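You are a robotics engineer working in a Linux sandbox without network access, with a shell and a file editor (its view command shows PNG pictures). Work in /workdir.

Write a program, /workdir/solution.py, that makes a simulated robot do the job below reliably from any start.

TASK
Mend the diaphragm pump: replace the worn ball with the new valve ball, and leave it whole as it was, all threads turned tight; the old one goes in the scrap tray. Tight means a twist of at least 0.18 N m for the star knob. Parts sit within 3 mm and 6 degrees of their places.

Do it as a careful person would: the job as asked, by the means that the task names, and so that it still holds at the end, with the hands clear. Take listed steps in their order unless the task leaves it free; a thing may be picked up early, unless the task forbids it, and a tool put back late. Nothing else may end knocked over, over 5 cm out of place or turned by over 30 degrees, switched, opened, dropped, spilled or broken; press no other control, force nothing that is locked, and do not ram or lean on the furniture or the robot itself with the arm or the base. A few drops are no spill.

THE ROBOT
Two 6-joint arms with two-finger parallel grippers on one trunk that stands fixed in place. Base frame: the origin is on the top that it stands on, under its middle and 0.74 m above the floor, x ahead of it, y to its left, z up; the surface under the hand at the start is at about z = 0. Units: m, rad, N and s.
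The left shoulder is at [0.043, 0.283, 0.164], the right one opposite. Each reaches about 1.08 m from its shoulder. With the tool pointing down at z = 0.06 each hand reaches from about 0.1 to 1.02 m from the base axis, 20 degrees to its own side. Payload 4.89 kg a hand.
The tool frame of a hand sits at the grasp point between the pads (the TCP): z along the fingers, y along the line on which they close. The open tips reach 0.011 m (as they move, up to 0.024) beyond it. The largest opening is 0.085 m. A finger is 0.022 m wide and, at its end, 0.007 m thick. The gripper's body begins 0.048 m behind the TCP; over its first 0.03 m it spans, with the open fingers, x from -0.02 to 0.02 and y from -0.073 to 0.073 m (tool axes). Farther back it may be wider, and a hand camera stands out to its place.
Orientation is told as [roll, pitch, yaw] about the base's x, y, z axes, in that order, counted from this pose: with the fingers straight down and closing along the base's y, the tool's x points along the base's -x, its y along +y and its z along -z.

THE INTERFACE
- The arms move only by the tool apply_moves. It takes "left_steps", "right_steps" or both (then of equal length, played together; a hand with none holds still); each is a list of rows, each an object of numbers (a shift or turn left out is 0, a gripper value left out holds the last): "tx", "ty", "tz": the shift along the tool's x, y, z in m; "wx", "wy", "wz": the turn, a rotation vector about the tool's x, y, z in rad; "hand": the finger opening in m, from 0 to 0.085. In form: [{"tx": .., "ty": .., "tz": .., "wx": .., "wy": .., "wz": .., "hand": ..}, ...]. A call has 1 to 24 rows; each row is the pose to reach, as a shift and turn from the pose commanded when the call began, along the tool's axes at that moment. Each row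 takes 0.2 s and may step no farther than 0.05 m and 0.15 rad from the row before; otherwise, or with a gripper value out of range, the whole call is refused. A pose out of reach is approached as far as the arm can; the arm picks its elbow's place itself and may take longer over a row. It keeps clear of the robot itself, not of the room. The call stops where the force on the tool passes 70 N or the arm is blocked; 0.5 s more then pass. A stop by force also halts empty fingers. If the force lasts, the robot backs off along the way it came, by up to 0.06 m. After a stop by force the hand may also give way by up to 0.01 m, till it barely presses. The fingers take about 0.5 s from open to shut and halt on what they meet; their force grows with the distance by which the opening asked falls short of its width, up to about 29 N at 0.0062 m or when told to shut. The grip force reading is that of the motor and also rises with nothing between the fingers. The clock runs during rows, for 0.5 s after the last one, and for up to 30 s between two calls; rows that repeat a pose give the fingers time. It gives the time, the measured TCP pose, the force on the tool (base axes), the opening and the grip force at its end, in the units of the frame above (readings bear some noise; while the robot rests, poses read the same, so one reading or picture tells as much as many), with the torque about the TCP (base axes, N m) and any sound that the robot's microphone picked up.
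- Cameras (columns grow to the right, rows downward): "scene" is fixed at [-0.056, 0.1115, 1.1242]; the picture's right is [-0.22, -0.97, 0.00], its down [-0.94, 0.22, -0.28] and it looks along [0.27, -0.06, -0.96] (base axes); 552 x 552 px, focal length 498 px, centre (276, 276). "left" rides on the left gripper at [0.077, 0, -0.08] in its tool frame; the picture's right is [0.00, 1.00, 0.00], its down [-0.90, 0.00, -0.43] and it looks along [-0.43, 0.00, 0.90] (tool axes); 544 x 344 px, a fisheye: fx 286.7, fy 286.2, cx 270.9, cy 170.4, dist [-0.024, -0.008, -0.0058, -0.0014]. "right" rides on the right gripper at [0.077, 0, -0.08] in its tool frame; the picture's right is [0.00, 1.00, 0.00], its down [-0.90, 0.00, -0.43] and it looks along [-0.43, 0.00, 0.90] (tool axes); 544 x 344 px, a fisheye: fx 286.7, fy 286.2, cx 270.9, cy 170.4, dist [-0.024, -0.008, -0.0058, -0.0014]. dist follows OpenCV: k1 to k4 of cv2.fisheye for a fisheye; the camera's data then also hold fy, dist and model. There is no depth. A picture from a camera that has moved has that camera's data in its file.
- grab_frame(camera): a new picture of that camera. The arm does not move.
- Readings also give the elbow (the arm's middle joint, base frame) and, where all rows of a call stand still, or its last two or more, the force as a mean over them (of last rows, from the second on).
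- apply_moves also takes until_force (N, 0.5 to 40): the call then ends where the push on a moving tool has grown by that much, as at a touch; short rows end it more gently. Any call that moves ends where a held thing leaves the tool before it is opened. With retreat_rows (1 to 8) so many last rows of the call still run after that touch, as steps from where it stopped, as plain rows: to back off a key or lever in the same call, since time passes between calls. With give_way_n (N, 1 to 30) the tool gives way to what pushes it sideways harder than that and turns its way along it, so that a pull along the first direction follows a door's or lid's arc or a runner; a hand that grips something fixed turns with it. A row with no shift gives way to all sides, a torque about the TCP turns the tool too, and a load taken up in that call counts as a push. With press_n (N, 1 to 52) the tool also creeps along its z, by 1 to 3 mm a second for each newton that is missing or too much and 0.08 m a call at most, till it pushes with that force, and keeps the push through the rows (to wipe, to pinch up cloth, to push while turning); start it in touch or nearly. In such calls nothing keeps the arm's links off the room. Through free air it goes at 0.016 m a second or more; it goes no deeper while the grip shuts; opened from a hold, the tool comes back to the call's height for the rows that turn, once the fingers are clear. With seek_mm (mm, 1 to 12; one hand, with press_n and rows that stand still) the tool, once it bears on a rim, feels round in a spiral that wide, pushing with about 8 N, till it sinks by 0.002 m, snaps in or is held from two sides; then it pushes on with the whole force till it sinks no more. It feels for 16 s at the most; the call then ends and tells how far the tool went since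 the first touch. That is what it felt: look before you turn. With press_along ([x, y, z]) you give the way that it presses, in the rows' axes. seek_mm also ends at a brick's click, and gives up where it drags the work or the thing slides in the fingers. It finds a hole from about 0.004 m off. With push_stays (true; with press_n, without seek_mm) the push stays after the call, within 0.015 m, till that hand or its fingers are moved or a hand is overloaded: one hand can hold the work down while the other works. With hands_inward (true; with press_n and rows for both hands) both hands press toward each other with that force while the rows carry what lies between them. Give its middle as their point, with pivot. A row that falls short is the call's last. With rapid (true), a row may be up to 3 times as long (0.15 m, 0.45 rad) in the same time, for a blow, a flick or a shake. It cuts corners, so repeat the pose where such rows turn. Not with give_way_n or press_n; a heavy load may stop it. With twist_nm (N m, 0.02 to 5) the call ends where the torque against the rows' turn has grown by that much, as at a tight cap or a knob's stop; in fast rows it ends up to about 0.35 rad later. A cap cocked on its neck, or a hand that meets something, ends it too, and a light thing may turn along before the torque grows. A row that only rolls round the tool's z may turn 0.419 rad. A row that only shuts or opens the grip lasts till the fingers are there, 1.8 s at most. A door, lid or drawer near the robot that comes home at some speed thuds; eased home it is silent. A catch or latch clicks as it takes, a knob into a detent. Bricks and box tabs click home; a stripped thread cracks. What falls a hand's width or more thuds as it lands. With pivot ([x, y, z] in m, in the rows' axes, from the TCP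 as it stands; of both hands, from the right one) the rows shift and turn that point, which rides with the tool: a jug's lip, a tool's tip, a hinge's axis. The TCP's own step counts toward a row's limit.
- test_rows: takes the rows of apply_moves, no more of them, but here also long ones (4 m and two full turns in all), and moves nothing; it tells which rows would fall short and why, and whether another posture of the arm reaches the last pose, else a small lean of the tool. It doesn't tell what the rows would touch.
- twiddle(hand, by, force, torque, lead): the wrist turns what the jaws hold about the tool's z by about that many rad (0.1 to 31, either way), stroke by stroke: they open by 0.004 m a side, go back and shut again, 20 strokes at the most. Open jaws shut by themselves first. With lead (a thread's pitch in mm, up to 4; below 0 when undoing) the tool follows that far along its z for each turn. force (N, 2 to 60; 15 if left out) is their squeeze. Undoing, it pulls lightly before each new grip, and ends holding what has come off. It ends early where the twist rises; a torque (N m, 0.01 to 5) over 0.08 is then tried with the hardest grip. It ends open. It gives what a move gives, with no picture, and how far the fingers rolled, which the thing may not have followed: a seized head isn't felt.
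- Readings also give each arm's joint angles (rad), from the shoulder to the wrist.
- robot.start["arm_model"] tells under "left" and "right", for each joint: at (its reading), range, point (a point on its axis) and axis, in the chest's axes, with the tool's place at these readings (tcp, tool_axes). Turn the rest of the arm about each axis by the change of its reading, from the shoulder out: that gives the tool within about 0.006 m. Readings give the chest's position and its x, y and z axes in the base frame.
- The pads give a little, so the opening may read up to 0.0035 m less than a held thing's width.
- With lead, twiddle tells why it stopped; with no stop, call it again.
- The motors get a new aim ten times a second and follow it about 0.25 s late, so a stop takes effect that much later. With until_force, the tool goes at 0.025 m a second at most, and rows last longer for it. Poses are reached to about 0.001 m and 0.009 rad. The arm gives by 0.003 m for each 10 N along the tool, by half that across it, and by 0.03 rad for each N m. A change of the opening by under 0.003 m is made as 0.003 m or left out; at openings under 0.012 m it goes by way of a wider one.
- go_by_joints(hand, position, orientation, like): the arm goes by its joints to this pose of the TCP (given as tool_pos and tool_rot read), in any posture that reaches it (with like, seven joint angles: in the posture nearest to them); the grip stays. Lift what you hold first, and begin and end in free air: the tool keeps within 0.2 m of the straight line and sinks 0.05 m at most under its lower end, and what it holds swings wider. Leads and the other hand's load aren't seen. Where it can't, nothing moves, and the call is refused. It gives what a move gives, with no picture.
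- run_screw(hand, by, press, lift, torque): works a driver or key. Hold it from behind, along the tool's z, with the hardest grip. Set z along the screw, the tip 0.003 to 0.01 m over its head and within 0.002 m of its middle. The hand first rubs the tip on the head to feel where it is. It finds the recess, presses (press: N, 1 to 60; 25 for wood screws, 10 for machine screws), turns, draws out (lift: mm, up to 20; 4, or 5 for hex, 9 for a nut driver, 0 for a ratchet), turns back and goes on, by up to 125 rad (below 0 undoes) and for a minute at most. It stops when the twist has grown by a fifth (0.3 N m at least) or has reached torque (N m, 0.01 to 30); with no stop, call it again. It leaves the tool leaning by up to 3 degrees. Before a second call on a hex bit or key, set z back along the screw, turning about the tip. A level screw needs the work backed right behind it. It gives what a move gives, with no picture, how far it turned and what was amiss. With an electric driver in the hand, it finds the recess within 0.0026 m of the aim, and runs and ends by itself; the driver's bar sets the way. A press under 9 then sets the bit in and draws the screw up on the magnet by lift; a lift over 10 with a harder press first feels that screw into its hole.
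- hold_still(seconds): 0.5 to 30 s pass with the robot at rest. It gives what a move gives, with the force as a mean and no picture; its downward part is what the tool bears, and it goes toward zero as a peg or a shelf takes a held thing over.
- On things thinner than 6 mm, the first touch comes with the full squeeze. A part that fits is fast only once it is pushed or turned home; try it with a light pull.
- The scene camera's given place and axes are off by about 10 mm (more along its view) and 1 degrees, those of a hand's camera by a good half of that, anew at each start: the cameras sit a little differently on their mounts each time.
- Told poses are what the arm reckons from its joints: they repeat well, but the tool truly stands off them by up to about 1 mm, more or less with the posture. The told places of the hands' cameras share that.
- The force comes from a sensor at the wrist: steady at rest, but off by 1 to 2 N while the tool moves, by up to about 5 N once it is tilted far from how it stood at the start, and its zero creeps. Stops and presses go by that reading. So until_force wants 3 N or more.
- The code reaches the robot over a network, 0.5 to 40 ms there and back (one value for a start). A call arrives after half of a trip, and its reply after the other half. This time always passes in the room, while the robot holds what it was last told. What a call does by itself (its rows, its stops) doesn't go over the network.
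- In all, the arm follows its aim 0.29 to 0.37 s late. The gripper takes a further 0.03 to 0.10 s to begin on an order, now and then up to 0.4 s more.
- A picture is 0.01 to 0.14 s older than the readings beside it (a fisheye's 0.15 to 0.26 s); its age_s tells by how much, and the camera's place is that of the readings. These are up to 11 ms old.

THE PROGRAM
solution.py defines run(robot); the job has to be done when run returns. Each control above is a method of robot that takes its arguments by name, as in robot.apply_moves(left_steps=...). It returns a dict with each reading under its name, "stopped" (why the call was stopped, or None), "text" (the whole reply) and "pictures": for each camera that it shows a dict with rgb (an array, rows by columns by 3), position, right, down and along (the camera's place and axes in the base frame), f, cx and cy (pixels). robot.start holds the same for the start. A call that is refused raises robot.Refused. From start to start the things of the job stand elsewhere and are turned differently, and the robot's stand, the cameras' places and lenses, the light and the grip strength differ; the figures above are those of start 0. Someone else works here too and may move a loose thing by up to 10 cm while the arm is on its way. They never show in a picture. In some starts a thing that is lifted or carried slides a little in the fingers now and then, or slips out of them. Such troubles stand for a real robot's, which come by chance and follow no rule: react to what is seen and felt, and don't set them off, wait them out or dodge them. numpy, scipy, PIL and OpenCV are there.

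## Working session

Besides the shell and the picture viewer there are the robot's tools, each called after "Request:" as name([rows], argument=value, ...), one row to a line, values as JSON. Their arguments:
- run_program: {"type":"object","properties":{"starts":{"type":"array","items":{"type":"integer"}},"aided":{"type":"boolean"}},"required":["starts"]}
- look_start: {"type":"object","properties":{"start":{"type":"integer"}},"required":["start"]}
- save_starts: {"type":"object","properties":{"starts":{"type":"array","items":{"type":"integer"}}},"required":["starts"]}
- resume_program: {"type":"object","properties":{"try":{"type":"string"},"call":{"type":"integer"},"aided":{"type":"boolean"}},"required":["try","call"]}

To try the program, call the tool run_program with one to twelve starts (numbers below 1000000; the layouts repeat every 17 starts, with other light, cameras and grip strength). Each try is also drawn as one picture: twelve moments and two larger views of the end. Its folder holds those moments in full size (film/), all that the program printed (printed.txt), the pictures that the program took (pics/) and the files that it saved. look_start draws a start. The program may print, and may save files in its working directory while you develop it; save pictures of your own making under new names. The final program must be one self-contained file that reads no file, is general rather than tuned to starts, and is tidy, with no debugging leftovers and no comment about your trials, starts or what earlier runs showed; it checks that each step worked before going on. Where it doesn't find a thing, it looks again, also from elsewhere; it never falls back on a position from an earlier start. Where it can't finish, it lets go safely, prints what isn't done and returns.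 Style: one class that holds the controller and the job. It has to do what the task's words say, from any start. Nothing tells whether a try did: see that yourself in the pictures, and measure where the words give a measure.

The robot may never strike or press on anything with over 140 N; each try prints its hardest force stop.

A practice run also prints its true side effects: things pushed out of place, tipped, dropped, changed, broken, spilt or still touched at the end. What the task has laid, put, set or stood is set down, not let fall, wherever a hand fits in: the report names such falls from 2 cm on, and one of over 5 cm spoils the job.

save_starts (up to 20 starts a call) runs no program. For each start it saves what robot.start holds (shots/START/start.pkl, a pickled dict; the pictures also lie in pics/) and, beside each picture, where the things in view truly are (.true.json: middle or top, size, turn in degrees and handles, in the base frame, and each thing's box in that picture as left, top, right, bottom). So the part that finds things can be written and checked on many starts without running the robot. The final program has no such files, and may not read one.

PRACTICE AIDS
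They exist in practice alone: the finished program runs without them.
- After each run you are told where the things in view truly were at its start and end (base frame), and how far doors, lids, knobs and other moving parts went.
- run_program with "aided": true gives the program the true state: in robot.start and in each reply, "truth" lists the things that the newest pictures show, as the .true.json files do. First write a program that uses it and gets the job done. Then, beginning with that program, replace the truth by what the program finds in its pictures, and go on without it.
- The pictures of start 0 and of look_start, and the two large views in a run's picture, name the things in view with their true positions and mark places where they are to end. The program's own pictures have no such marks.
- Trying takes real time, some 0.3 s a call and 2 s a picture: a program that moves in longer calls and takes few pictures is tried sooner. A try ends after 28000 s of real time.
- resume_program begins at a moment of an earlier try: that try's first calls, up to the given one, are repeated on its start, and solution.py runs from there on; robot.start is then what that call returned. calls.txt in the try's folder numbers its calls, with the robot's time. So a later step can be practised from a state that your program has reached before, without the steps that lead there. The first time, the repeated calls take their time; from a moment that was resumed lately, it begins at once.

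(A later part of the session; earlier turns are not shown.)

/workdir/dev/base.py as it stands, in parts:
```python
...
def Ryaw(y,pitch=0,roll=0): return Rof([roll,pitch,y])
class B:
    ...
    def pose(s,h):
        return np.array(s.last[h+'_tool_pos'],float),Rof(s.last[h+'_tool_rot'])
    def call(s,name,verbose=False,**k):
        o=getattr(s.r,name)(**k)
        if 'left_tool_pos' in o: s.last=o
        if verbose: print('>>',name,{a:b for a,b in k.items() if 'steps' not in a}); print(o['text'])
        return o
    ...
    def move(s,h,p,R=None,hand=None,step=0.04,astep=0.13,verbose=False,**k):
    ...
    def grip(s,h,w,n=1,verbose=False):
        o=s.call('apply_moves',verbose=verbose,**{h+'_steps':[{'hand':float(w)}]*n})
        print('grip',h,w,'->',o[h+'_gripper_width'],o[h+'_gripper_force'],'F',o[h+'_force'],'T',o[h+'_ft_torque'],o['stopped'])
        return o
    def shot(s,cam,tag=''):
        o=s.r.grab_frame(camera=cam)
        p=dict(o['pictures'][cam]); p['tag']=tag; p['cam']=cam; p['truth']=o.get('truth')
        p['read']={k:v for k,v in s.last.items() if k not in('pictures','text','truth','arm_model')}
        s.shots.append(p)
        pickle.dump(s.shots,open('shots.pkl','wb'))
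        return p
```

View /workdir/runs/002_start0/film.png

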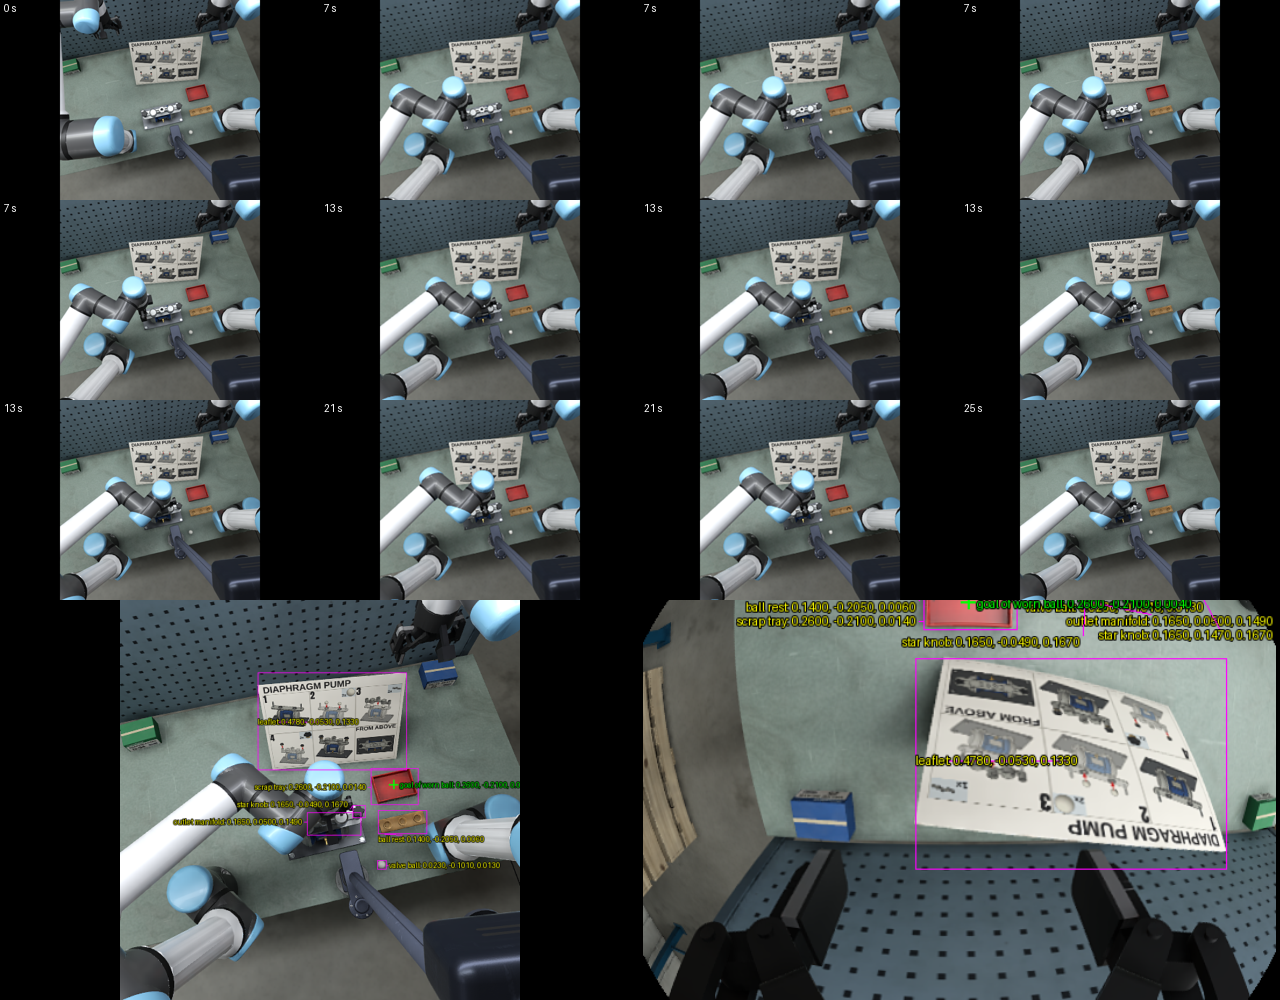

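```bash
cd /workdir; cat > dev/mos.py <<'EOF'
import sys,pickle,cv2,numpy as np,glob,os
# usage: mos.py rundir out cols scale [indices or slice]
def load(run):
    return pickle.load(open(os.path.join(run,'shots.pkl'),'rb'))
def mosaic(ims,cols,scale,labels=None):
    H=max(i.shape[0] for i in ims);W=max(i.shape[1] for i in ims)
    out=[]
    for k,i in enumerate(ims):
        c=np.zeros((H,W,3),np.uint8);c[:i.shape[0],:i.shape[1]]=i
        c=cv2.resize(c,None,fx=scale,fy=scale,interpolation=cv2.INTER_CUBIC if scale>=1 else cv2.INTER_AREA)
        if labels: cv2.putText(c,str(labels[k]),(4,16),cv2.FONT_HERSHEY_SIMPLEX,0.55,(255,255,0),1,cv2.LINE_AA)
        out.append(c)
    while len(out)%cols: out.append(np.zeros_like(out[0]))
    return np.vstack([np.hstack(out[r:r+cols]) for r in range(0,len(out),cols)])
if __name__=='__main__':
    S=load(sys.argv[1]); cols=int(sys.argv[3]); scale=float(sys.argv[4])
    idx=[int(a) for a in sys.argv[5:]] or [i for i,s in enumerate(S) if s['cam']!='scene']
    m=mosaic([S[i]['rgb'] for i in idx],cols,scale,[f"{i} {S[i]['cam']} {S[i]['tag']}" for i in idx])
    cv2.imwrite(sys.argv[2],m[:,:,::-1])
EOF
python3 dev/mos.py runs/002_start0 v/a.png 3 1.0
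```

```text
(no output)
```

View /workdir/v/a.png

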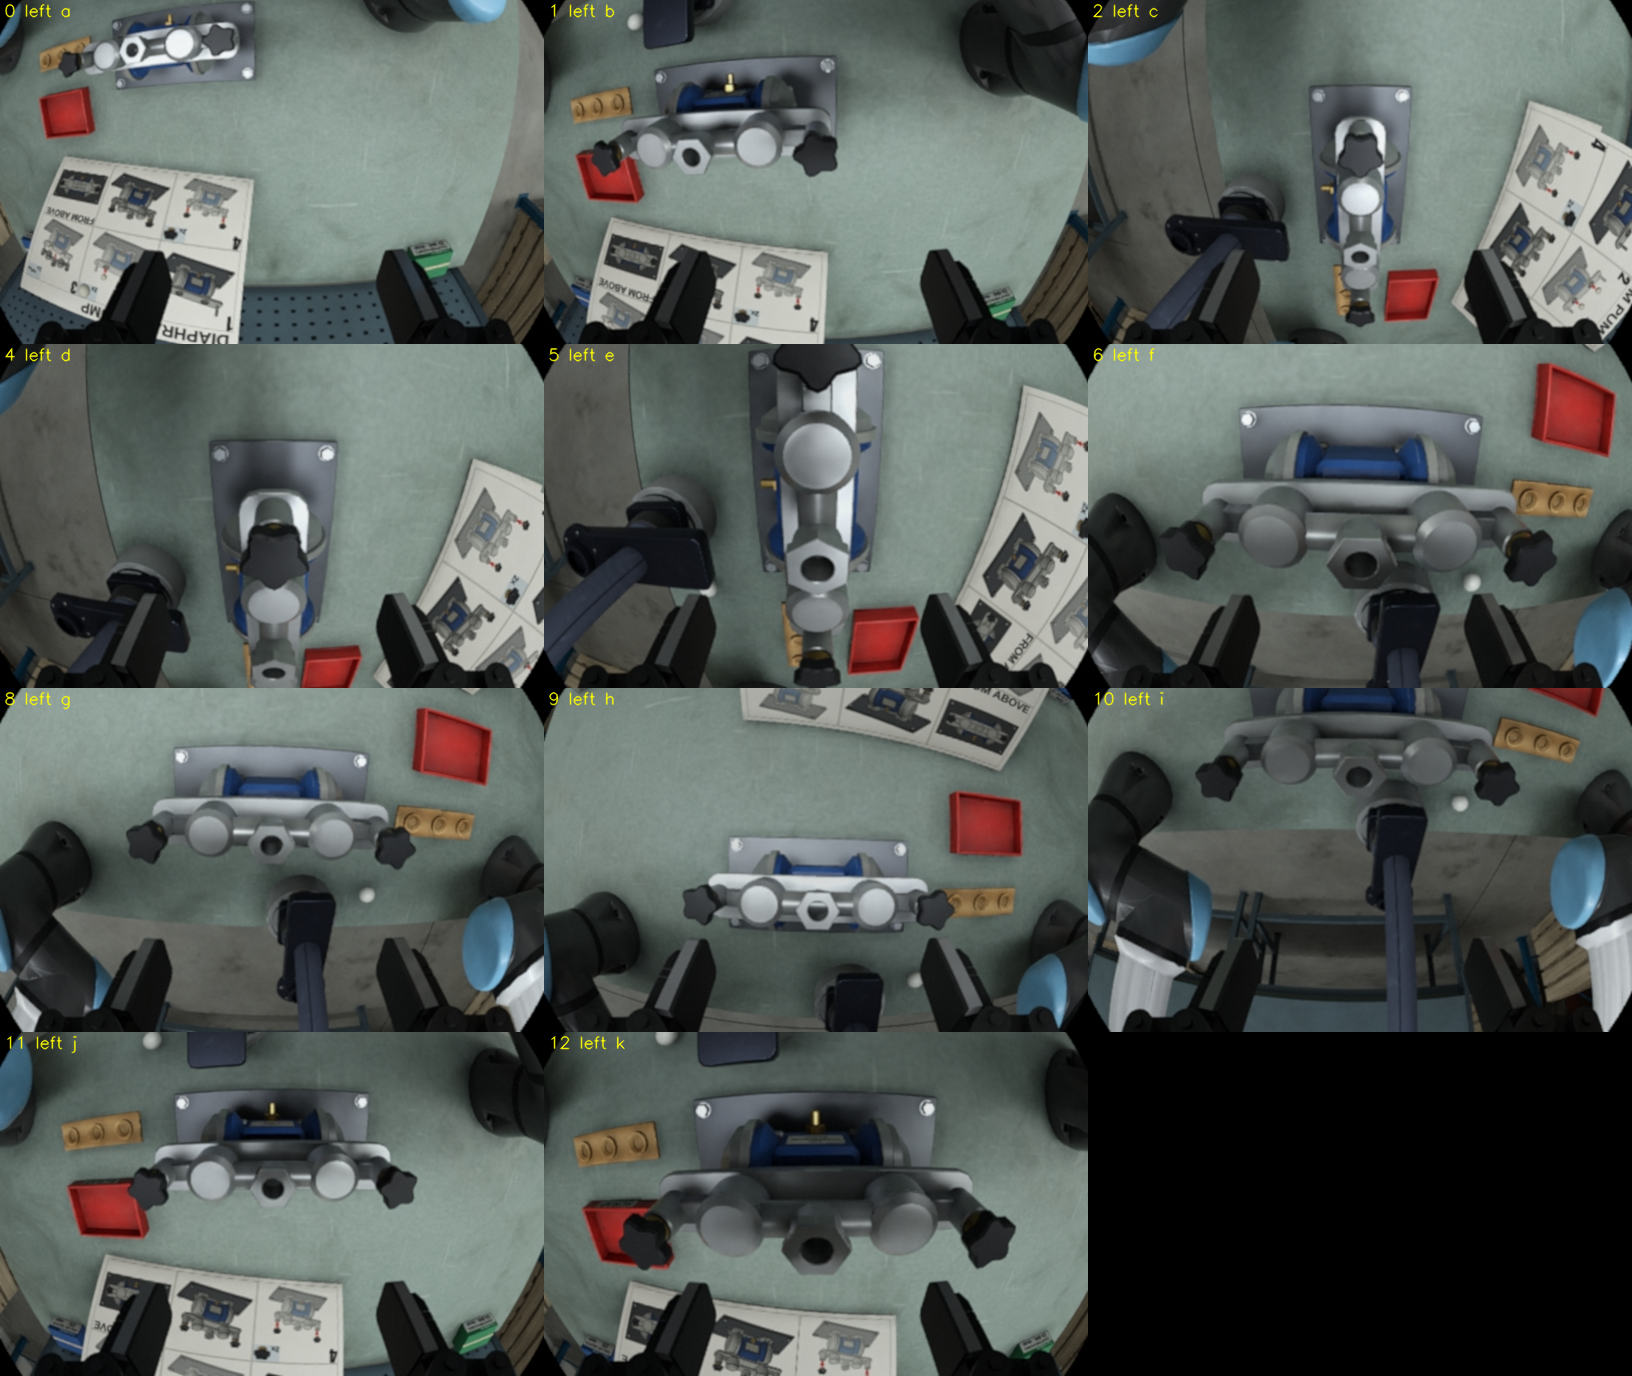

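```bash
cd /workdir; cat > dev/cam.py <<'EOF'
import numpy as np,cv2
class Cam:
    def __init__(s,p):
        s.p=p; s.rgb=p['rgb']; s.o=np.array(p['position'],float)
        M=np.array([p['right'],p['down'],p['along']],float).T
        u,_,vt=np.linalg.svd(M); s.R=u@vt
        s.f=np.array([p['f'],p.get('fy',p['f'])]); s.c=np.array([p['cx'],p['cy']])
        s.k=np.array(p['dist']) if p.get('model')=='fisheye' else None
    def proj(s,P):
        q=(np.asarray(P,float)-s.o)@s.R
        if s.k is None: return q[...,:2]/q[...,2:]*s.f+s.c
        r=np.hypot(q[...,0],q[...,1]); t=np.arctan2(r,q[...,2]); t2=t*t
        td=t*(1+t2*(s.k[0]+t2*(s.k[1]+t2*(s.k[2]+t2*s.k[3]))))
        return q[...,:2]*(td/np.maximum(r,1e-12))[...,None]*s.f+s.c
    def ray(s,uv):
        m=(np.asarray(uv,float)-s.c)/s.f
        if s.k is None: d=np.concatenate([m,np.ones(m.shape[:-1]+(1,))],-1)
        else:
            td=np.hypot(m[...,0],m[...,1]); t=td.copy()
            for _ in range(10):
                t2=t*t; t=td/(1+t2*(s.k[0]+t2*(s.k[1]+t2*(s.k[2]+t2*s.k[3]))))
            d=np.concatenate([m*(np.sin(t)/np.maximum(td,1e-12))[...,None],np.cos(t)[...,None]],-1)
        d=d@s.R.T
        return d/np.linalg.norm(d,axis=-1,keepdims=True)
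    def onz(s,uv,z):
        d=s.ray(uv); return s.o+d*((z-s.o[2])/d[...,2:3])
    def ortho(s,c,z,half,res):
        hx,hy=half
        xs=c[0]+np.arange(hx,-hx,-res); ys=c[1]+np.arange(hy,-hy,-res)
        X,Y=np.meshgrid(xs,ys,indexing='ij')
        uv=s.proj(np.stack([X,Y,np.full_like(X,z)],-1)).astype(np.float32)
        return cv2.remap(s.rgb,uv[...,0],uv[...,1],cv2.INTER_CUBIC)
def tri(cams,uvs):
    A=np.zeros((3,3));b=np.zeros(3)
    for c,uv in zip(cams,uvs):
        d=c.ray(np.array(uv,float)); M=np.eye(3)-np.outer(d,d); A+=M;b+=M@c.o
    P=np.linalg.solve(A,b)
    return P,[np.round(c.proj(P)-uv,1) for c,uv in zip(cams,uvs)]
EOF
python3 -c "
import sys; sys.path.insert(0,'dev')
from cam import *; from mos import *
S=load('runs/002_start0')
a=cv2.resize(S[12]['rgb'][40:270,60:490],None,fx=3.6,fy=3.6,interpolation=cv2.INTER_CUBIC)
b=cv2.resize(S[6]['rgb'][40:270,60:490],None,fx=3.6,fy=3.6,interpolation=cv2.INTER_CUBIC)
m=np.vstack([a,b]); m=(255*(m/255.)**0.7).astype(np.uint8)
cv2.imwrite('v/a.png',m[:,:,::-1])
"
```

```text
(no output)
```

View /workdir/v/a.png

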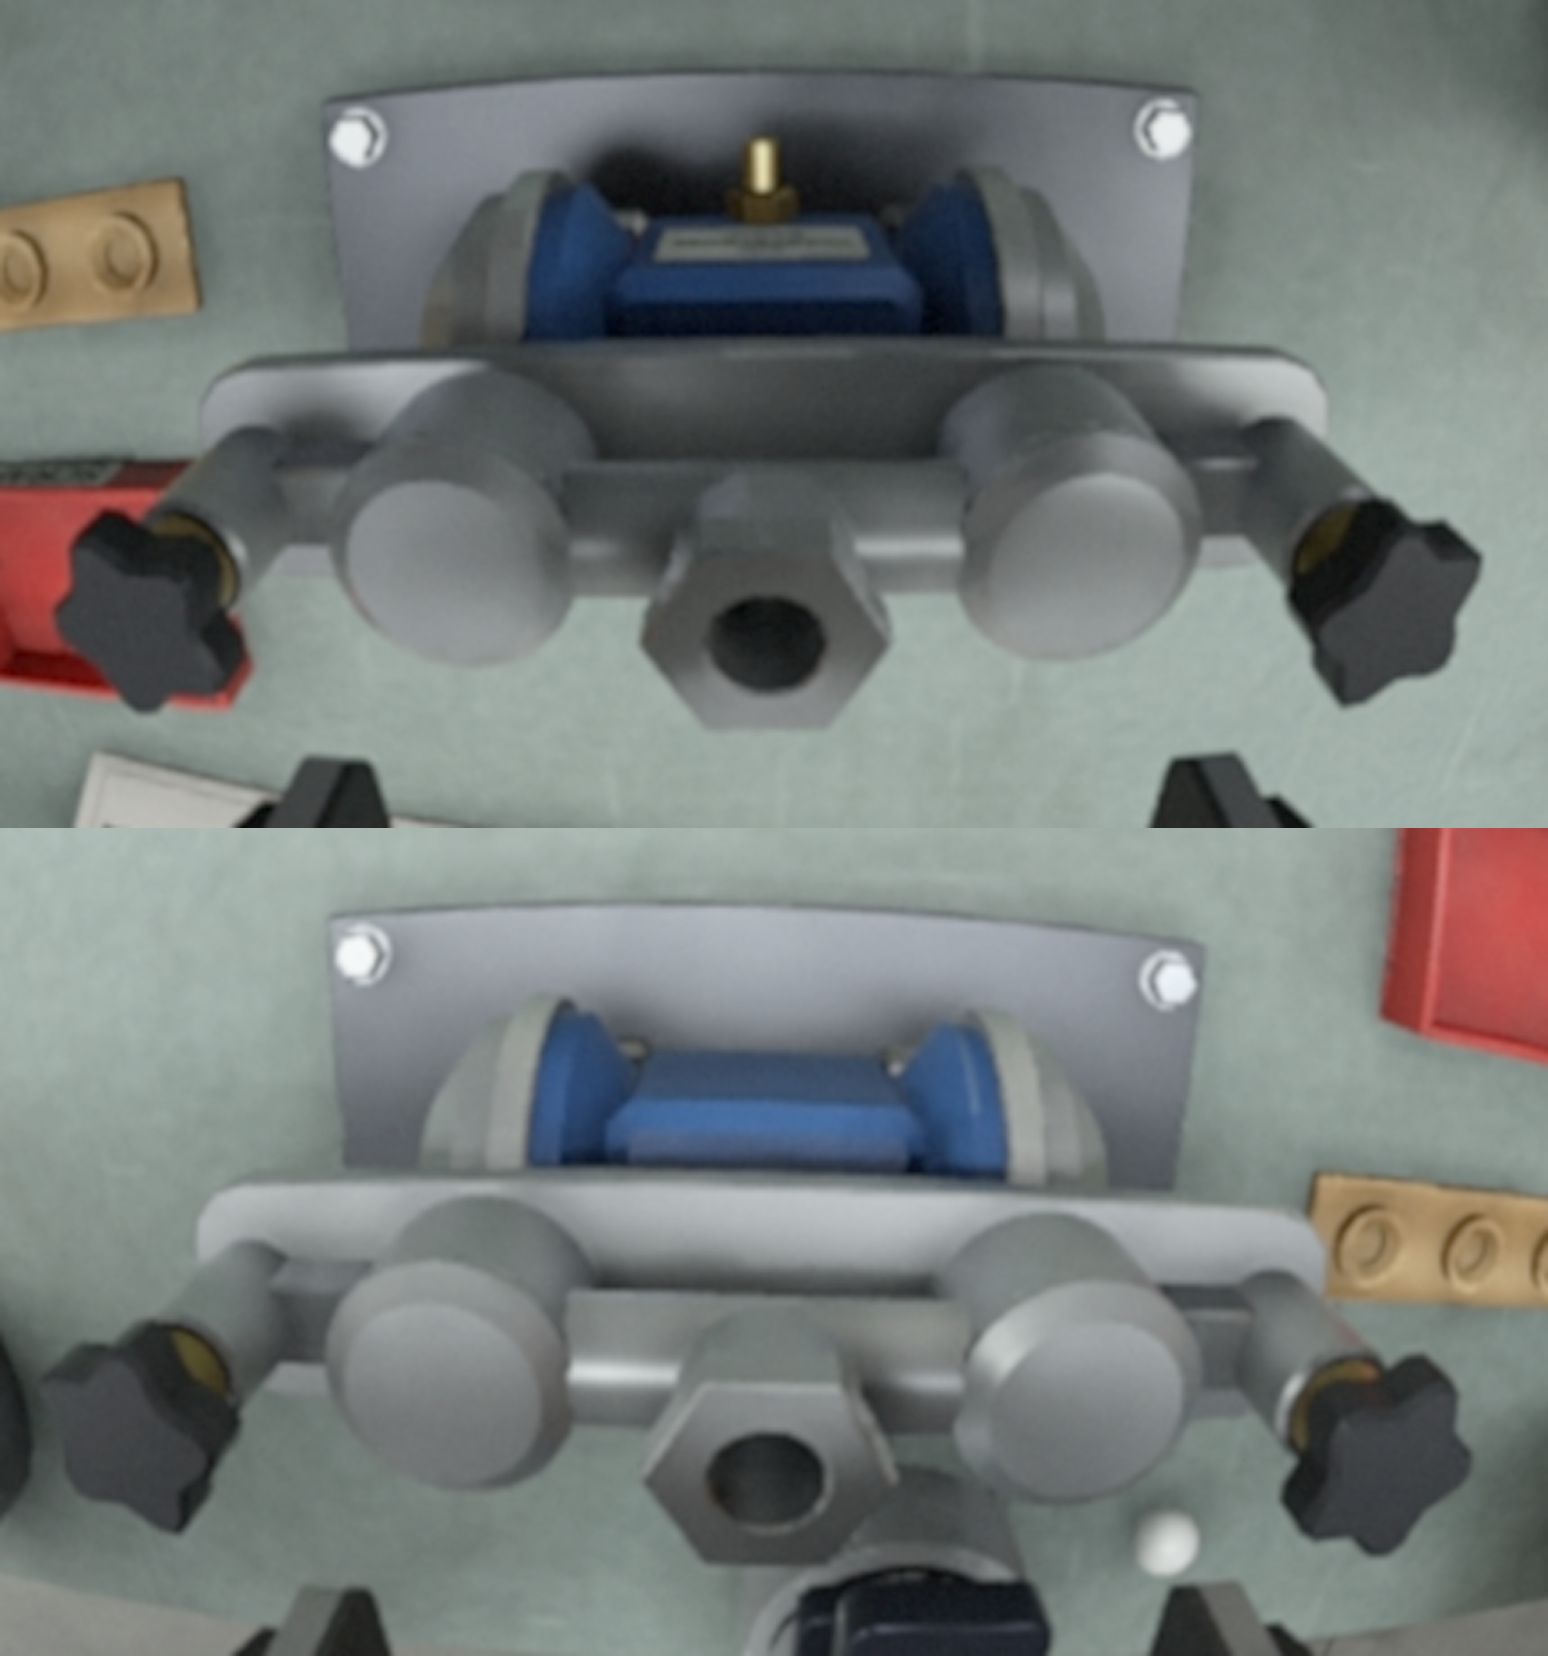

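```bash
cd /workdir; cat > dev/e2.py <<'EOF'
def run(robot):
    b=B(robot); h='left'; R=Ryaw(-np.pi/2)
    b.move(h,[0.25,0.25,0.35],R)
    b.move(h,[0.25,0.25,0.06],R)
    for w in (0.085,0.05,0.033,0.025,0.0):
        b.move(h,[0.25,0.25,0.035],R,hand=w); b.grip(h,w)
        b.move(h,[0.25,0.25,0.0],R,until_force=4,step=0.003)
        b.shot(h,f'table w{w}')
    b.move(h,[0.25,0.25,0.24],R)
    for (x,y) in ((0.165,0.148),(0.165,0.102),(0.165,0.05+0.013)):
        b.move(h,[x,y,0.24],R); b.move(h,[x,y,0.21],R)
        b.move(h,[x,y,0.17],R,until_force=4,step=0.003)
        b.move(h,[x,y,0.24],R)
    b.move(h,[0.165,0.148,0.24],R,hand=0.05)
    b.move(h,[0.165,0.148,0.19],R,hand=0.05); b.shot(h,'pre')
    o=b.call('twiddle',verbose=True,hand=h,by=-12.0,force=20,lead=-1.25)
    b.shot(h,'tw1')
    o=b.call('twiddle',verbose=True,hand=h,by=-20.0,force=20,lead=-1.25)
    b.shot(h,'tw2')
    print(o['truth'])
EOF
cat dev/base.py dev/e2.py > solution.py
```

```text
(no output)
```

Request:
run_program(starts=[0], aided=true)

```text
start 0: the program ran to its end; ended at 171 s after 42 calls; force stops 1, the hardest at 70 N; side effects: none; picture: runs/003_start0/film.png
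truly, at the start (base frame, m): valve ball middle [0.023, -0.101, 0.013], turned 16.0 degrees; outlet manifold middle [0.165, 0.05, 0.149], turned -90.0 degrees; star knob middle [0.165, 0.147, 0.167], turned -90.0 degrees; star knob middle [0.165, -0.049, 0.167], turned -90.0 degrees; scrap tray top [0.26, -0.21, 0.004], turned -90.0 degrees; leaflet middle [0.478, -0.053, 0.133], turned -97.0 degrees
truly, at the end (base frame, m): valve ball middle [0.023, -0.101, 0.013], turned 16.0 degrees; outlet manifold middle [0.165, 0.05, 0.149], turned -90.0 degrees; star knob middle [0.165, 0.147, 0.173], turned -72.0 degrees; star knob middle [0.165, -0.049, 0.167], turned -90.0 degrees; scrap tray top [0.26, -0.21, 0.004], turned -90.0 degrees; leaflet middle [0.478, -0.053, 0.133], turned -97.0 degrees; ball rest middle [0.14, -0.205, 0.006], turned -90.0 degrees; scrap tray middle [0.26, -0.21, 0.014], turned -90.0 degrees
54, 0.4632]
right_tool_rot: [0.0, -0.001, 0.0]
right_force: [-0.2, 0.0, -0.1]
right_mean force: [-0.16, 0.08, -0.05]
right_ft_torque: [0.0, -0.05, 0.0]
right_gripper_width: 0.0851
right_gripper_force: 0.0
right_joint angles: [0.162, -0.208, 0.0, 1.454, 1.248, 1.571, 0.164]
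right_elbow: [-0.0279, -0.4271, 0.5801]
chest position: [0.0001, 0.0, 0.1638]
chest axes: [[1.0, 0.0, 0.0], [0.0, 1.0, 0.0], [0.0, 0.0, 1.0]]
stops so far: 1, the hardest at 70 N
fingers rolled: -12.008
strokes: 6
>> twiddle {'hand': 'left', 'by': -20.0, 'force': 20, 'lead': -1.25}
clock: 170.9
left_tool_pos: [0.1651, 0.148, 0.1954]
left_tool_rot: [0.005, -0.016, 1.864]
left_force: [0.4, 0.2, 0.2]
left_mean force: [0.42, 0.16, -0.04]
left_ft_torque: [-0.03, 0.05, -0.01]
left_gripper_width: 0.0512
left_gripper_force: 0.0
left_joint angles: [0.728, -0.538, 0.0, 2.34, 1.785, 1.574, 2.592]
left_elbow: [-0.107, 0.5599, 0.529]
right_tool_pos: [0.4174, -0.2254, 0.4632]
right_tool_rot: [0.0, -0.001, 0.0]
right_force: [-0.1, 0.0, -0.2]
right_mean force: [-0.35, -0.04, -0.09]
right_ft_torque: [0.02, -0.02, 0.0]
right_gripper_width: 0.0851
right_gripper_force: 0.0
right_joint angles: [0.162, -0.208, 0.0, 1.454, 1.248, 1.571, 0.164]
right_elbow: [-0.0279, -0.4271, 0.5801]
chest position: [0.0001, 0.0, 0.1638]
chest axes: [[1.0, 0.0, 0.0], [0.0, 1.0, 0.0], [0.0, 0.0, 1.0]]
stops so far: 1, the hardest at 70 N
fingers rolled: -13.439
strokes: 5
[{'name': 'valve ball', 'centre': [0.023, -0.101, 0.013], 'size': [0.025, 0.025, 0.025], 'yaw': 16.0, 'tilt': 0, 'foot_top_z': [0.0, 0.025]}, {'name': 'outlet manifold', 'centre': [0.165, 0.05, 0.149], 'size': [0.22, 0.042, 0.054], 'yaw': -90.0, 'tilt': 0, 'foot_top_z': [0.122, 0.176]}, {'name': 'star knob', 'centre': [0.165, 0.147, 0.173], 'size': [0.033, 0.035, 0.022], 'yaw': -72.0, 'tilt': 0, 'foot_top_z': [0.162, 0.184]}, {'name': 'star knob', 'centre': [0.165, -0.049, 0.167], 'size': [0.033, 0.035, 0.022], 'yaw': -90.0, 'tilt': 0, 'foot_top_z': [0.156, 0.178]}, {'name': 'scrap tray', 'top': [0.26, -0.21, 0.004], 'size': [0.12, 0.08], 'yaw':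 -90.0}, {'name': 'leaflet', 'centre': [0.478, -0.053, 0.133], 'size': [0.42, 0.193, 0.265], 'yaw': -97.0, 'tilt': 0, 'foot_top_z': [0.0, 0.265]}, {'name': 'ball rest', 'centre': [0.14, -0.205, 0.006], 'size': [0.15, 0.044, 0.012], 'yaw': -90.0, 'tilt': 0, 'foot_top_z': [0.0, 0.012]}, {'name': 'scrap tray', 'centre': [0.26, -0.21, 0.014], 'size': [0.13, 0.09, 0.028], 'yaw': -90.0, 'tilt': 0, 'foot_top_z': [0.0, 0.028]}]
```

```bash
cd /workdir; grep -v -E '^(right_|chest|left_elbow)' runs/003_start0/printed.txt | cut -c1-260 | head -80; python3 dev/mos.py runs/003_start0 v/a.png 3 1.0
```

```text
move left [0.25 0.25 0.35] err [-0.7  0.5  0.5] [-0.11 -0.29 -0.07] stop None F [0.9, -0.2, 0.3] w 0.0851 q [0.175, -0.674, 0.0, 1.998, 1.328, 1.571, -1.398] t 3.3
move left [0.25 0.25 0.06] err [-0.9  0.6  0.1] [ 0.12  0.52 -0.13] stop None F [0.3, 0.1, 0.6] w 0.0851 q [0.175, -0.468, 0.0, 2.698, 2.222, 1.571, -1.398] t 5.6
move left [0.25  0.25  0.035] err [-0.6 -0.1 -0.1] [ 0.    0.   -0.13] stop None F [0.2, -0.1, 0.4] w 0.0851 q [0.178, -0.374, 0.0, 2.751, 2.377, 1.571, -1.395] t 6.5
grip left 0.085 -> 0.0851 0.1 F [0.3, -0.2, 0.5] T [0.01, 0.03, 0.02] None
move left [0.25 0.25 0.  ] err [ 0.1 -0.3 20.6] [ 0.   -0.11  0.39] stop None F [0.3, -0.1, 0.4] w 0.0851 q [0.178, -0.302, 0.0, 2.773, 2.473, 1.571, -1.386] t 9.3
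move left [0.25  0.25  0.035] err [-0.4 -0.3  0.2] [-0.11 -0.11 -0.13] stop None F [0.0, -0.3, -0.5] w 0.0504 q [0.178, -0.375, 0.0, 2.751, 2.377, 1.571, -1.395] t 10.2
grip left 0.05 -> 0.0504 0.0 F [0.1, -0.1, -0.4] T [0.01, -0.01, -0.01] None
move left [0.25 0.25 0.  ] err [ 0.3 -0.4 21. ] [ 0.    0.   -0.13] stop stopped in row 8 (left hand): the force on the tool changed by as much as was asked; the commanded pose now lies on the row's line, as far along as the tool got F [0.2, -0.2, 1.0] w 0.050
move left [0.25  0.25  0.035] err [ 0.3 -0.3 -0.6] [ 0.    0.   -0.13] stop None F [0.1, -0.3, -0.8] w 0.0333 q [0.178, -0.368, 0.0, 2.749, 2.382, 1.571, -1.395] t 14.3
grip left 0.033 -> 0.0333 0.0 F [0.0, -0.3, -0.5] T [0.04, 0.0, -0.02] None
move left [0.25 0.25 0.  ] err [ 0.  -0.1 23.2] [ 0.    0.   -0.13] stop stopped in row 6 (left hand): the force on the tool changed by as much as was asked; the commanded pose now lies on the row's line, as far along as the tool got F [0.6, 0.0, 0.9] w 0.0333
move left [0.25  0.25  0.035] err [ 0.5 -0.6 -0.4] [ 0.    0.   -0.13] stop None F [0.0, 0.2, -0.4] w 0.0253 q [0.178, -0.367, 0.0, 2.747, 2.382, 1.571, -1.395] t 18.5
grip left 0.025 -> 0.0253 0.0 F [0.1, 0.3, -0.2] T [-0.04, 0.01, 0.0] None
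move left [0.25 0.25 0.  ] err [ 0.1 -0.6 23.8] [ 0.    0.   -0.13] stop stopped in row 6 (left hand): the force on the tool changed by as much as was asked; the commanded pose now lies on the row's line, as far along as the tool got F [0.2, -0.3, 1.2] w 0.025
move left [0.25  0.25  0.035] err [0.3 0.5 0.1] [0.   0.   0.39] stop None F [0.1, -0.1, -0.6] w 0.0 q [0.175, -0.372, 0.0, 2.749, 2.375, 1.571, -1.389] t 22.8
grip left 0.0 -> 0.0 23.4 F [0.2, -0.1, -0.2] T [0.01, 0.02, -0.01] None
move left [0.25 0.25 0.  ] err [ 0.7  0.2 23.9] [ 0.    0.17 -0.07] stop stopped in row 7 (left hand): the force on the tool passed its limit at 70 N (the readings are from after the stop); the commanded pose is now the measured one F [0.9, -0.5, 2.5] w 0.0 q 
move left [0.25 0.25 0.24] err [-0.6  0.4 -0.8] [ 0.    0.   -0.13] stop None F [0.4, 0.3, -0.4] w 0.0 q [0.175, -0.707, 0.0, 2.293, 1.585, 1.571, -1.398] t 27.4
move left [0.165 0.148 0.24 ] err [ 0.3 -1.   0.5] [ 0.17 -0.06  0.33] stop None F [0.2, 0.0, 0.0] w 0.0 q [0.73, -0.569, 0.0, 2.241, 1.67, 1.574, -0.834] t 28.9
move left [0.165 0.148 0.21 ] err [1.1 0.4 0. ] [ 0.11 -0.   -0.13] stop None F [0.0, -0.1, 0.6] w 0.0 q [0.723, -0.562, 0.0, 2.316, 1.752, 1.571, -0.85] t 29.8
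move left [0.165 0.148 0.17 ] err [ 0.2  0.  31.9] [ 0.    0.   -0.13] stop stopped in row 5 (left hand): the force on the tool changed by as much as was asked; the commanded pose now lies on the row's line, as far along as the tool got F [0.2, -0.2, 1.1] w 0.
move left [0.165 0.148 0.24 ] err [-0.1  0.3 -0.5] [-0.   -0.11 -0.13] stop None F [0.0, 0.0, -0.6] w 0.0 q [0.724, -0.576, 0.0, 2.246, 1.672, 1.571, -0.848] t 32.2
move left [0.165 0.102 0.24 ] err [ 0.  -0.6  0.7] [0.  0.  0.1] stop None F [0.0, 0.0, 0.1] w 0.0 q [0.841, -0.435, 0.0, 2.176, 1.744, 1.571, -0.728] t 33.4
move left [0.165 0.102 0.21 ] err [ 0.6  0.4 -0.1] [-0.23  0.11 -0.07] stop None F [0.0, -0.1, 0.6] w 0.0 q [0.836, -0.419, 0.0, 2.25, 1.831, 1.567, -0.737] t 34.3
move left [0.165 0.102 0.17 ] err [-0.3  0.4 10.9] [-0.23  0.   -0.07] stop stopped in row 13 (left hand): the force on the tool changed by as much as was asked; the commanded pose now lies on the row's line, as far along as the tool got F [0.3, -0.7, 1.2] w 0
move left [0.165 0.102 0.24 ] err [ 0.2 -0.3  0.2] [ 0.29 -0.11  0.39] stop None F [-0.2, -0.2, -0.6] w 0.0 q [0.843, -0.431, 0.0, 2.175, 1.742, 1.576, -0.719] t 38.5
move left [0.165 0.063 0.24 ] err [ 0.1 -0.3 -0.6] [ 0.    0.11 -0.13] stop None F [-0.1, 0.5, 0.1] w 0.0 q [0.916, -0.323, 0.0, 2.114, 1.791, 1.571, -0.656] t 39.3
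move left [0.165 0.063 0.21 ] err [0.3 0.6 0.4] [-0.11  0.11 -0.13] stop None F [-0.1, -0.1, 0.4] w 0.0 q [0.913, -0.305, 0.0, 2.18, 1.876, 1.567, -0.66] t 40.2
move left [0.165 0.063 0.17 ] err [ 0.  -0.4 29.7] [-0.11  0.11 -0.13] stop stopped in row 6 (left hand): the force on the tool changed by as much as was asked; the commanded pose now lies on the row's line, as far along as the tool got F [0.5, -0.1, 0.4] w 0.
move left [0.165 0.063 0.24 ] err [-0.4  0.   0. ] [ 0.23 -0.23 -0.13] stop None F [0.2, 0.1, -0.2] w 0.0 q [0.92, -0.325, 0.0, 2.112, 1.787, 1.574, -0.653] t 43.0
move left [0.165 0.148 0.24 ] err [-0.6  0.5 -0.4] [-0.4  -0.    0.39] stop None F [0.1, 0.1, -0.4] w 0.0504 q [0.721, -0.583, 0.0, 2.25, 1.672, 1.566, -0.843] t 44.3
move left [0.165 0.148 0.19 ] err [ 0.3 -0.1  0.3] [ 0.4   0.11 -0.13] stop None F [0.1, -0.1, 0.3] w 0.0504 q [0.728, -0.543, 0.0, 2.358, 1.81, 1.574, -0.845] t 45.4
>> twiddle {'hand': 'left', 'by': -12.0, 'force': 20, 'lead': -1.25}
clock: 107.3
left_tool_pos: [0.1653, 0.1478, 0.1931]
left_tool_rot: [0.018, 0.002, 0.997]
left_force: [0.1, 0.3, -0.4]
left_mean force: [0.08, 0.34, -0.25]
left_ft_torque: [-0.07, 0.02, 0.0]
left_gripper_width: 0.0512
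left_gripper_force: 0.0
left_joint angles: [0.721, -0.538, 0.0, 2.346, 1.791, 1.567, 1.717]
stops so far: 1, the hardest at 70 N
fingers rolled: -12.008
strokes: 6
>> twiddle {'hand': 'left', 'by': -20.0, 'force': 20, 'lead': -1.25}
clock: 170.9
left_tool_pos: [0.1651, 0.148, 0.1954]
left_tool_rot: [0.005, -0.016, 1.864]
left_force: [0.4, 0.2, 0.2]
left_mean force: [0.42, 0.16, -0.04]
left_ft_torque: [-0.03, 0.05, -0.01]
left_gripper_width: 0.0512
left_gripper_force: 0.0
left_joint angles: [0.728, -0.538, 0.0, 2.34, 1.785, 1.574, 2.592]
stops so far: 1, the hardest at 70 N
fingers rolled: -13.439
strokes: 5
[{'name': 'valve ball', 'centre': [0.023, -0.101, 0.013], 'size': [0.025, 0.025, 0.025], 'yaw': 16.0, 'tilt': 0, 'foot_top_z': [0.0, 0.025]}, {'name': 'outlet manifold', 'centre': [0.165, 0.05, 0.149], 'size': [0.22, 0.042, 0.054], 'yaw': -90.0, 'tilt': 0, 'fo
```

View /workdir/v/a.png

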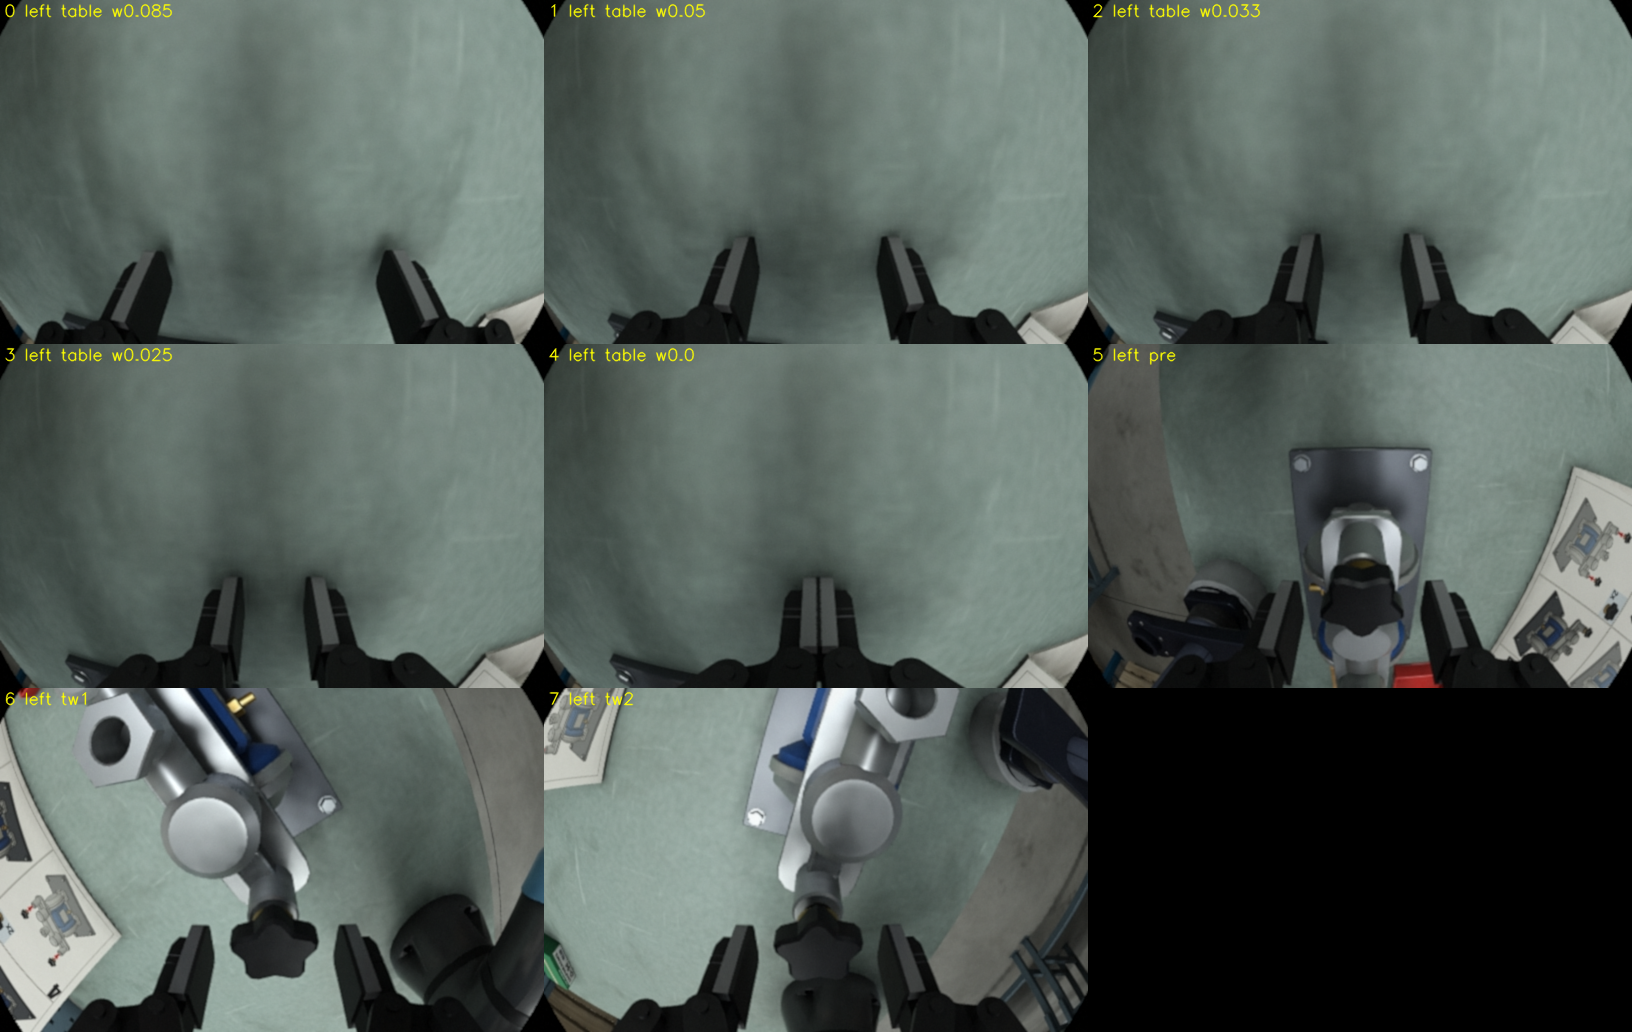

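```bash
cd /workdir; tail -5 runs/003_start0/calls.txt; cat > dev/e3.py <<'EOF'
def short(o): return '\n'.join(l for l in o['text'].split('\n') if not l.startswith(('right_','chest','left_elbow')))
def tr(o,names=('star knob','outlet manifold','valve ball','worn ball')):
    for t in o.get('truth') or []:
        if t['name'] not in ('leaflet','scrap tray','ball rest'): print('    T',t)
def run(robot):
    b=B(robot); h='left'; R=Ryaw(-np.pi/2)
    b.call('hold_still',seconds=0.5)
    for i in range(4):
        o=b.call('twiddle',hand=h,by=-20.0,force=20,lead=-1.5); print(short(o))
        p=b.shot(h,'tw'); tr(p)
        if o['left_gripper_width']<0.04: break
    p,Q=b.pose(h)
    b.move(h,p+[0,0,0.03],Q,step=0.005); tr(b.shot(h,'lift'))
    b.move(h,p+[0,0,0.05],R); tr(b.shot(h,'lift2'))
    b.move(h,p+[0,0.05,0.05],R); tr(b.shot(h,'lift3'))
    b.move('right',[0.3,-0.2,0.35],Ryaw(np.pi/2))
    b.move('right',[0.165,0.0,0.26],Ryaw(np.pi/2,0,0.6)); tr(b.shot('right','see'))
EOF
cat dev/base.py dev/e3.py > solution.py
```

```text
38 45.5 s grab_frame
39 107.3 s twiddle
40 107.3 s grab_frame
41 170.9 s twiddle
42 170.9 s grab_frame
```

Request:
resume_program(try="runs/003_start0", call=41, aided=true)

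```text
start 0: the program ran to its end; ended at 243 s after 12 calls; force stops 1, the hardest at 70 N; side effects: dp knob0 is still touched; picture: runs/004_start0/film.png
truly, at the start (base frame, m): valve ball middle [0.023, -0.101, 0.013], turned 16.0 degrees; outlet manifold middle [0.165, 0.05, 0.149], turned -90.0 degrees; star knob middle [0.165, 0.147, 0.167], turned -90.0 degrees; star knob middle [0.165, -0.049, 0.167], turned -90.0 degrees; scrap tray top [0.26, -0.21, 0.004], turned -90.0 degrees; leaflet middle [0.478, -0.053, 0.133], turned -97.0 degrees
truly, at the end (base frame, m): valve ball middle [0.023, -0.101, 0.013], turned 16.0 degrees; outlet manifold middle [0.165, 0.05, 0.149], turned -90.0 degrees; star knob middle [0.168, 0.15, 0.214], turned -43.0 degrees; star knob middle [0.165, -0.049, 0.167], turned -90.0 degrees; scrap tray top [0.26, -0.21, 0.004], turned -90.0 degrees; ball rest middle [0.14, -0.205, 0.006], turned -90.0 degrees; scrap tray middle [0.26, -0.21, 0.014], turned -90.0 degrees; leaflet middle [0.478, -0.053, 0.133], turned -97.0 degrees
'foot_top_z': [0.156, 0.178]}
move left [0.1653 0.1474 0.2534] err [  2.1   1.8 -16.5] [  -1.2     0.61 -134.89] stop None F [0.1, 0.3, -0.4] w 0.0344 q [0.705, -0.569, 0.0, 2.246, 1.662, 1.559, 3.063] t 236.6
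    T {'name': 'valve ball', 'centre': [0.023, -0.101, 0.013], 'size': [0.025, 0.025, 0.025], 'yaw': 16.0, 'tilt': 0, 'foot_top_z': [0.0, 0.025]}
    T {'name': 'outlet manifold', 'centre': [0.165, 0.05, 0.149], 'size': [0.22, 0.042, 0.054], 'yaw': -90.0, 'tilt': 0, 'foot_top_z': [0.122, 0.176]}
    T {'name': 'star knob', 'centre': [0.167, 0.149, 0.215], 'size': [0.033, 0.035, 0.022], 'yaw': -44.0, 'tilt': 2, 'foot_top_z': [0.203, 0.226]}
    T {'name': 'star knob', 'centre': [0.165, -0.049, 0.167], 'size': [0.033, 0.035, 0.022], 'yaw': -90.0, 'tilt': 0, 'foot_top_z': [0.156, 0.178]}
move left [0.1653 0.1974 0.2534] err [  2.5 -47.4 -16.8] [  -1.2     0.6  -134.49] stop None F [0.0, 0.1, -0.4] w 0.0344 q [0.7, -0.571, 0.0, 2.248, 1.662, 1.559, 3.067] t 237.5
    T {'name': 'valve ball', 'centre': [0.023, -0.101, 0.013], 'size': [0.025, 0.025, 0.025], 'yaw': 16.0, 'tilt': 0, 'foot_top_z': [0.0, 0.025]}
    T {'name': 'outlet manifold', 'centre': [0.165, 0.05, 0.149], 'size': [0.22, 0.042, 0.054], 'yaw': -90.0, 'tilt': 0, 'foot_top_z': [0.122, 0.176]}
    T {'name': 'star knob', 'centre': [0.168, 0.15, 0.214], 'size': [0.033, 0.035, 0.022], 'yaw': -43.0, 'tilt': 2, 'foot_top_z': [0.203, 0.226]}
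    T {'name': 'star knob', 'centre': [0.165, -0.049, 0.167], 'size': [0.033, 0.035, 0.022], 'yaw': -90.0, 'tilt': 0, 'foot_top_z': [0.156, 0.178]}
move right [ 0.3  -0.2   0.35] err [ 0.4 -0.1 -0.5] [ 0.17 -0.17 -0.1 ] stop None F [0.4, -0.1, 1.0] w 0.0851 q [0.314, -0.471, 0.0, 1.918, 1.45, 1.567, -1.255] t 240.8
move right [0.165 0.    0.26 ] err [-0.8 -0.5  0. ] [-0.52 -0.17  0.3 ] stop None F [1.1, -0.1, 0.4] w 0.0851 q [0.773, -0.014, 0.0, 1.801, 1.33, 1.175, -0.894] t 242.9
    T {'name': 'valve ball', 'centre': [0.023, -0.101, 0.013], 'size': [0.025, 0.025, 0.025], 'yaw': 16.0, 'tilt': 0, 'foot_top_z': [0.0, 0.025]}
    T {'name': 'outlet manifold', 'centre': [0.165, 0.05, 0.149], 'size': [0.22, 0.042, 0.054], 'yaw': -90.0, 'tilt': 0, 'foot_top_z': [0.122, 0.176]}
    T {'name': 'star knob', 'centre': [0.168, 0.15, 0.214], 'size': [0.033, 0.035, 0.022], 'yaw': -43.0, 'tilt': 2, 'foot_top_z': [0.203, 0.226]}
    T {'name': 'star knob', 'centre': [0.165, -0.049, 0.167], 'size': [0.033, 0.035, 0.022], 'yaw': -90.0, 'tilt': 0, 'foot_top_z': [0.156, 0.178]}
```

```bash
cd /workdir; grep -v -E "valve ball|manifold|-0.049" runs/004_start0/printed.txt | cut -c1-260 | head -50; cat runs/004_start0/calls.txt | tail -14; python3 dev/mos.py runs/004_start0 v/a.png 2 1.5
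```

```text
clock: 232.8
left_tool_pos: [0.1653, 0.1474, 0.2034]
left_tool_rot: [0.012, -0.014, 1.855]
left_force: [0.2, 0.1, -0.8]
left_ft_torque: [-0.02, 0.02, -0.01]
left_gripper_width: 0.0344
left_gripper_force: 28.9
left_joint angles: [0.723, -0.543, 0.0, 2.321, 1.759, 1.567, 2.58]
stops so far: 1, the hardest at 70 N
fingers rolled: -12.566
strokes: 5
stopped: it has come off its thread and is still held
    T {'name': 'star knob', 'centre': [0.165, 0.147, 0.181], 'size': [0.033, 0.035, 0.022], 'yaw': -72.0, 'tilt': 2, 'foot_top_z': [0.169, 0.193]}
move left [0.1653 0.1474 0.2334] err [-0.2  0.  -0.3] [-0.03  0.11  0.12] stop None F [-0.1, 0.0, -0.6] w 0.0344 q [0.723, -0.559, 0.0, 2.25, 1.672, 1.567, 2.58] t 234.9
    T {'name': 'star knob', 'centre': [0.165, 0.147, 0.211], 'size': [0.033, 0.035, 0.022], 'yaw': -72.0, 'tilt': 2, 'foot_top_z': [0.199, 0.223]}
move left [0.1653 0.1474 0.2534] err [  2.1   1.8 -16.5] [  -1.2     0.61 -134.89] stop None F [0.1, 0.3, -0.4] w 0.0344 q [0.705, -0.569, 0.0, 2.246, 1.662, 1.559, 3.063] t 236.6
    T {'name': 'star knob', 'centre': [0.167, 0.149, 0.215], 'size': [0.033, 0.035, 0.022], 'yaw': -44.0, 'tilt': 2, 'foot_top_z': [0.203, 0.226]}
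move left [0.1653 0.1974 0.2534] err [  2.5 -47.4 -16.8] [  -1.2     0.6  -134.49] stop None F [0.0, 0.1, -0.4] w 0.0344 q [0.7, -0.571, 0.0, 2.248, 1.662, 1.559, 3.067] t 237.5
    T {'name': 'star knob', 'centre': [0.168, 0.15, 0.214], 'size': [0.033, 0.035, 0.022], 'yaw': -43.0, 'tilt': 2, 'foot_top_z': [0.203, 0.226]}
move right [ 0.3  -0.2   0.35] err [ 0.4 -0.1 -0.5] [ 0.17 -0.17 -0.1 ] stop None F [0.4, -0.1, 1.0] w 0.0851 q [0.314, -0.471, 0.0, 1.918, 1.45, 1.567, -1.255] t 240.8
move right [0.165 0.    0.26 ] err [-0.8 -0.5  0. ] [-0.52 -0.17  0.3 ] stop None F [1.1, -0.1, 0.4] w 0.0851 q [0.773, -0.014, 0.0, 1.801, 1.33, 1.175, -0.894] t 242.9
    T {'name': 'star knob', 'centre': [0.168, 0.15, 0.214], 'size': [0.033, 0.035, 0.022], 'yaw': -43.0, 'tilt': 2, 'foot_top_z': [0.203, 0.226]}
40 107.3 s grab_frame
41 170.9 s twiddle
42 171.9 s hold_still
43 232.8 s twiddle
44 232.8 s grab_frame
45 234.9 s apply_moves
46 234.9 s grab_frame
47 236.6 s apply_moves
48 236.6 s grab_frame
49 237.5 s apply_moves
50 237.5 s grab_frame
51 240.8 s apply_moves
52 242.9 s apply_moves
53 242.9 s grab_frame
```

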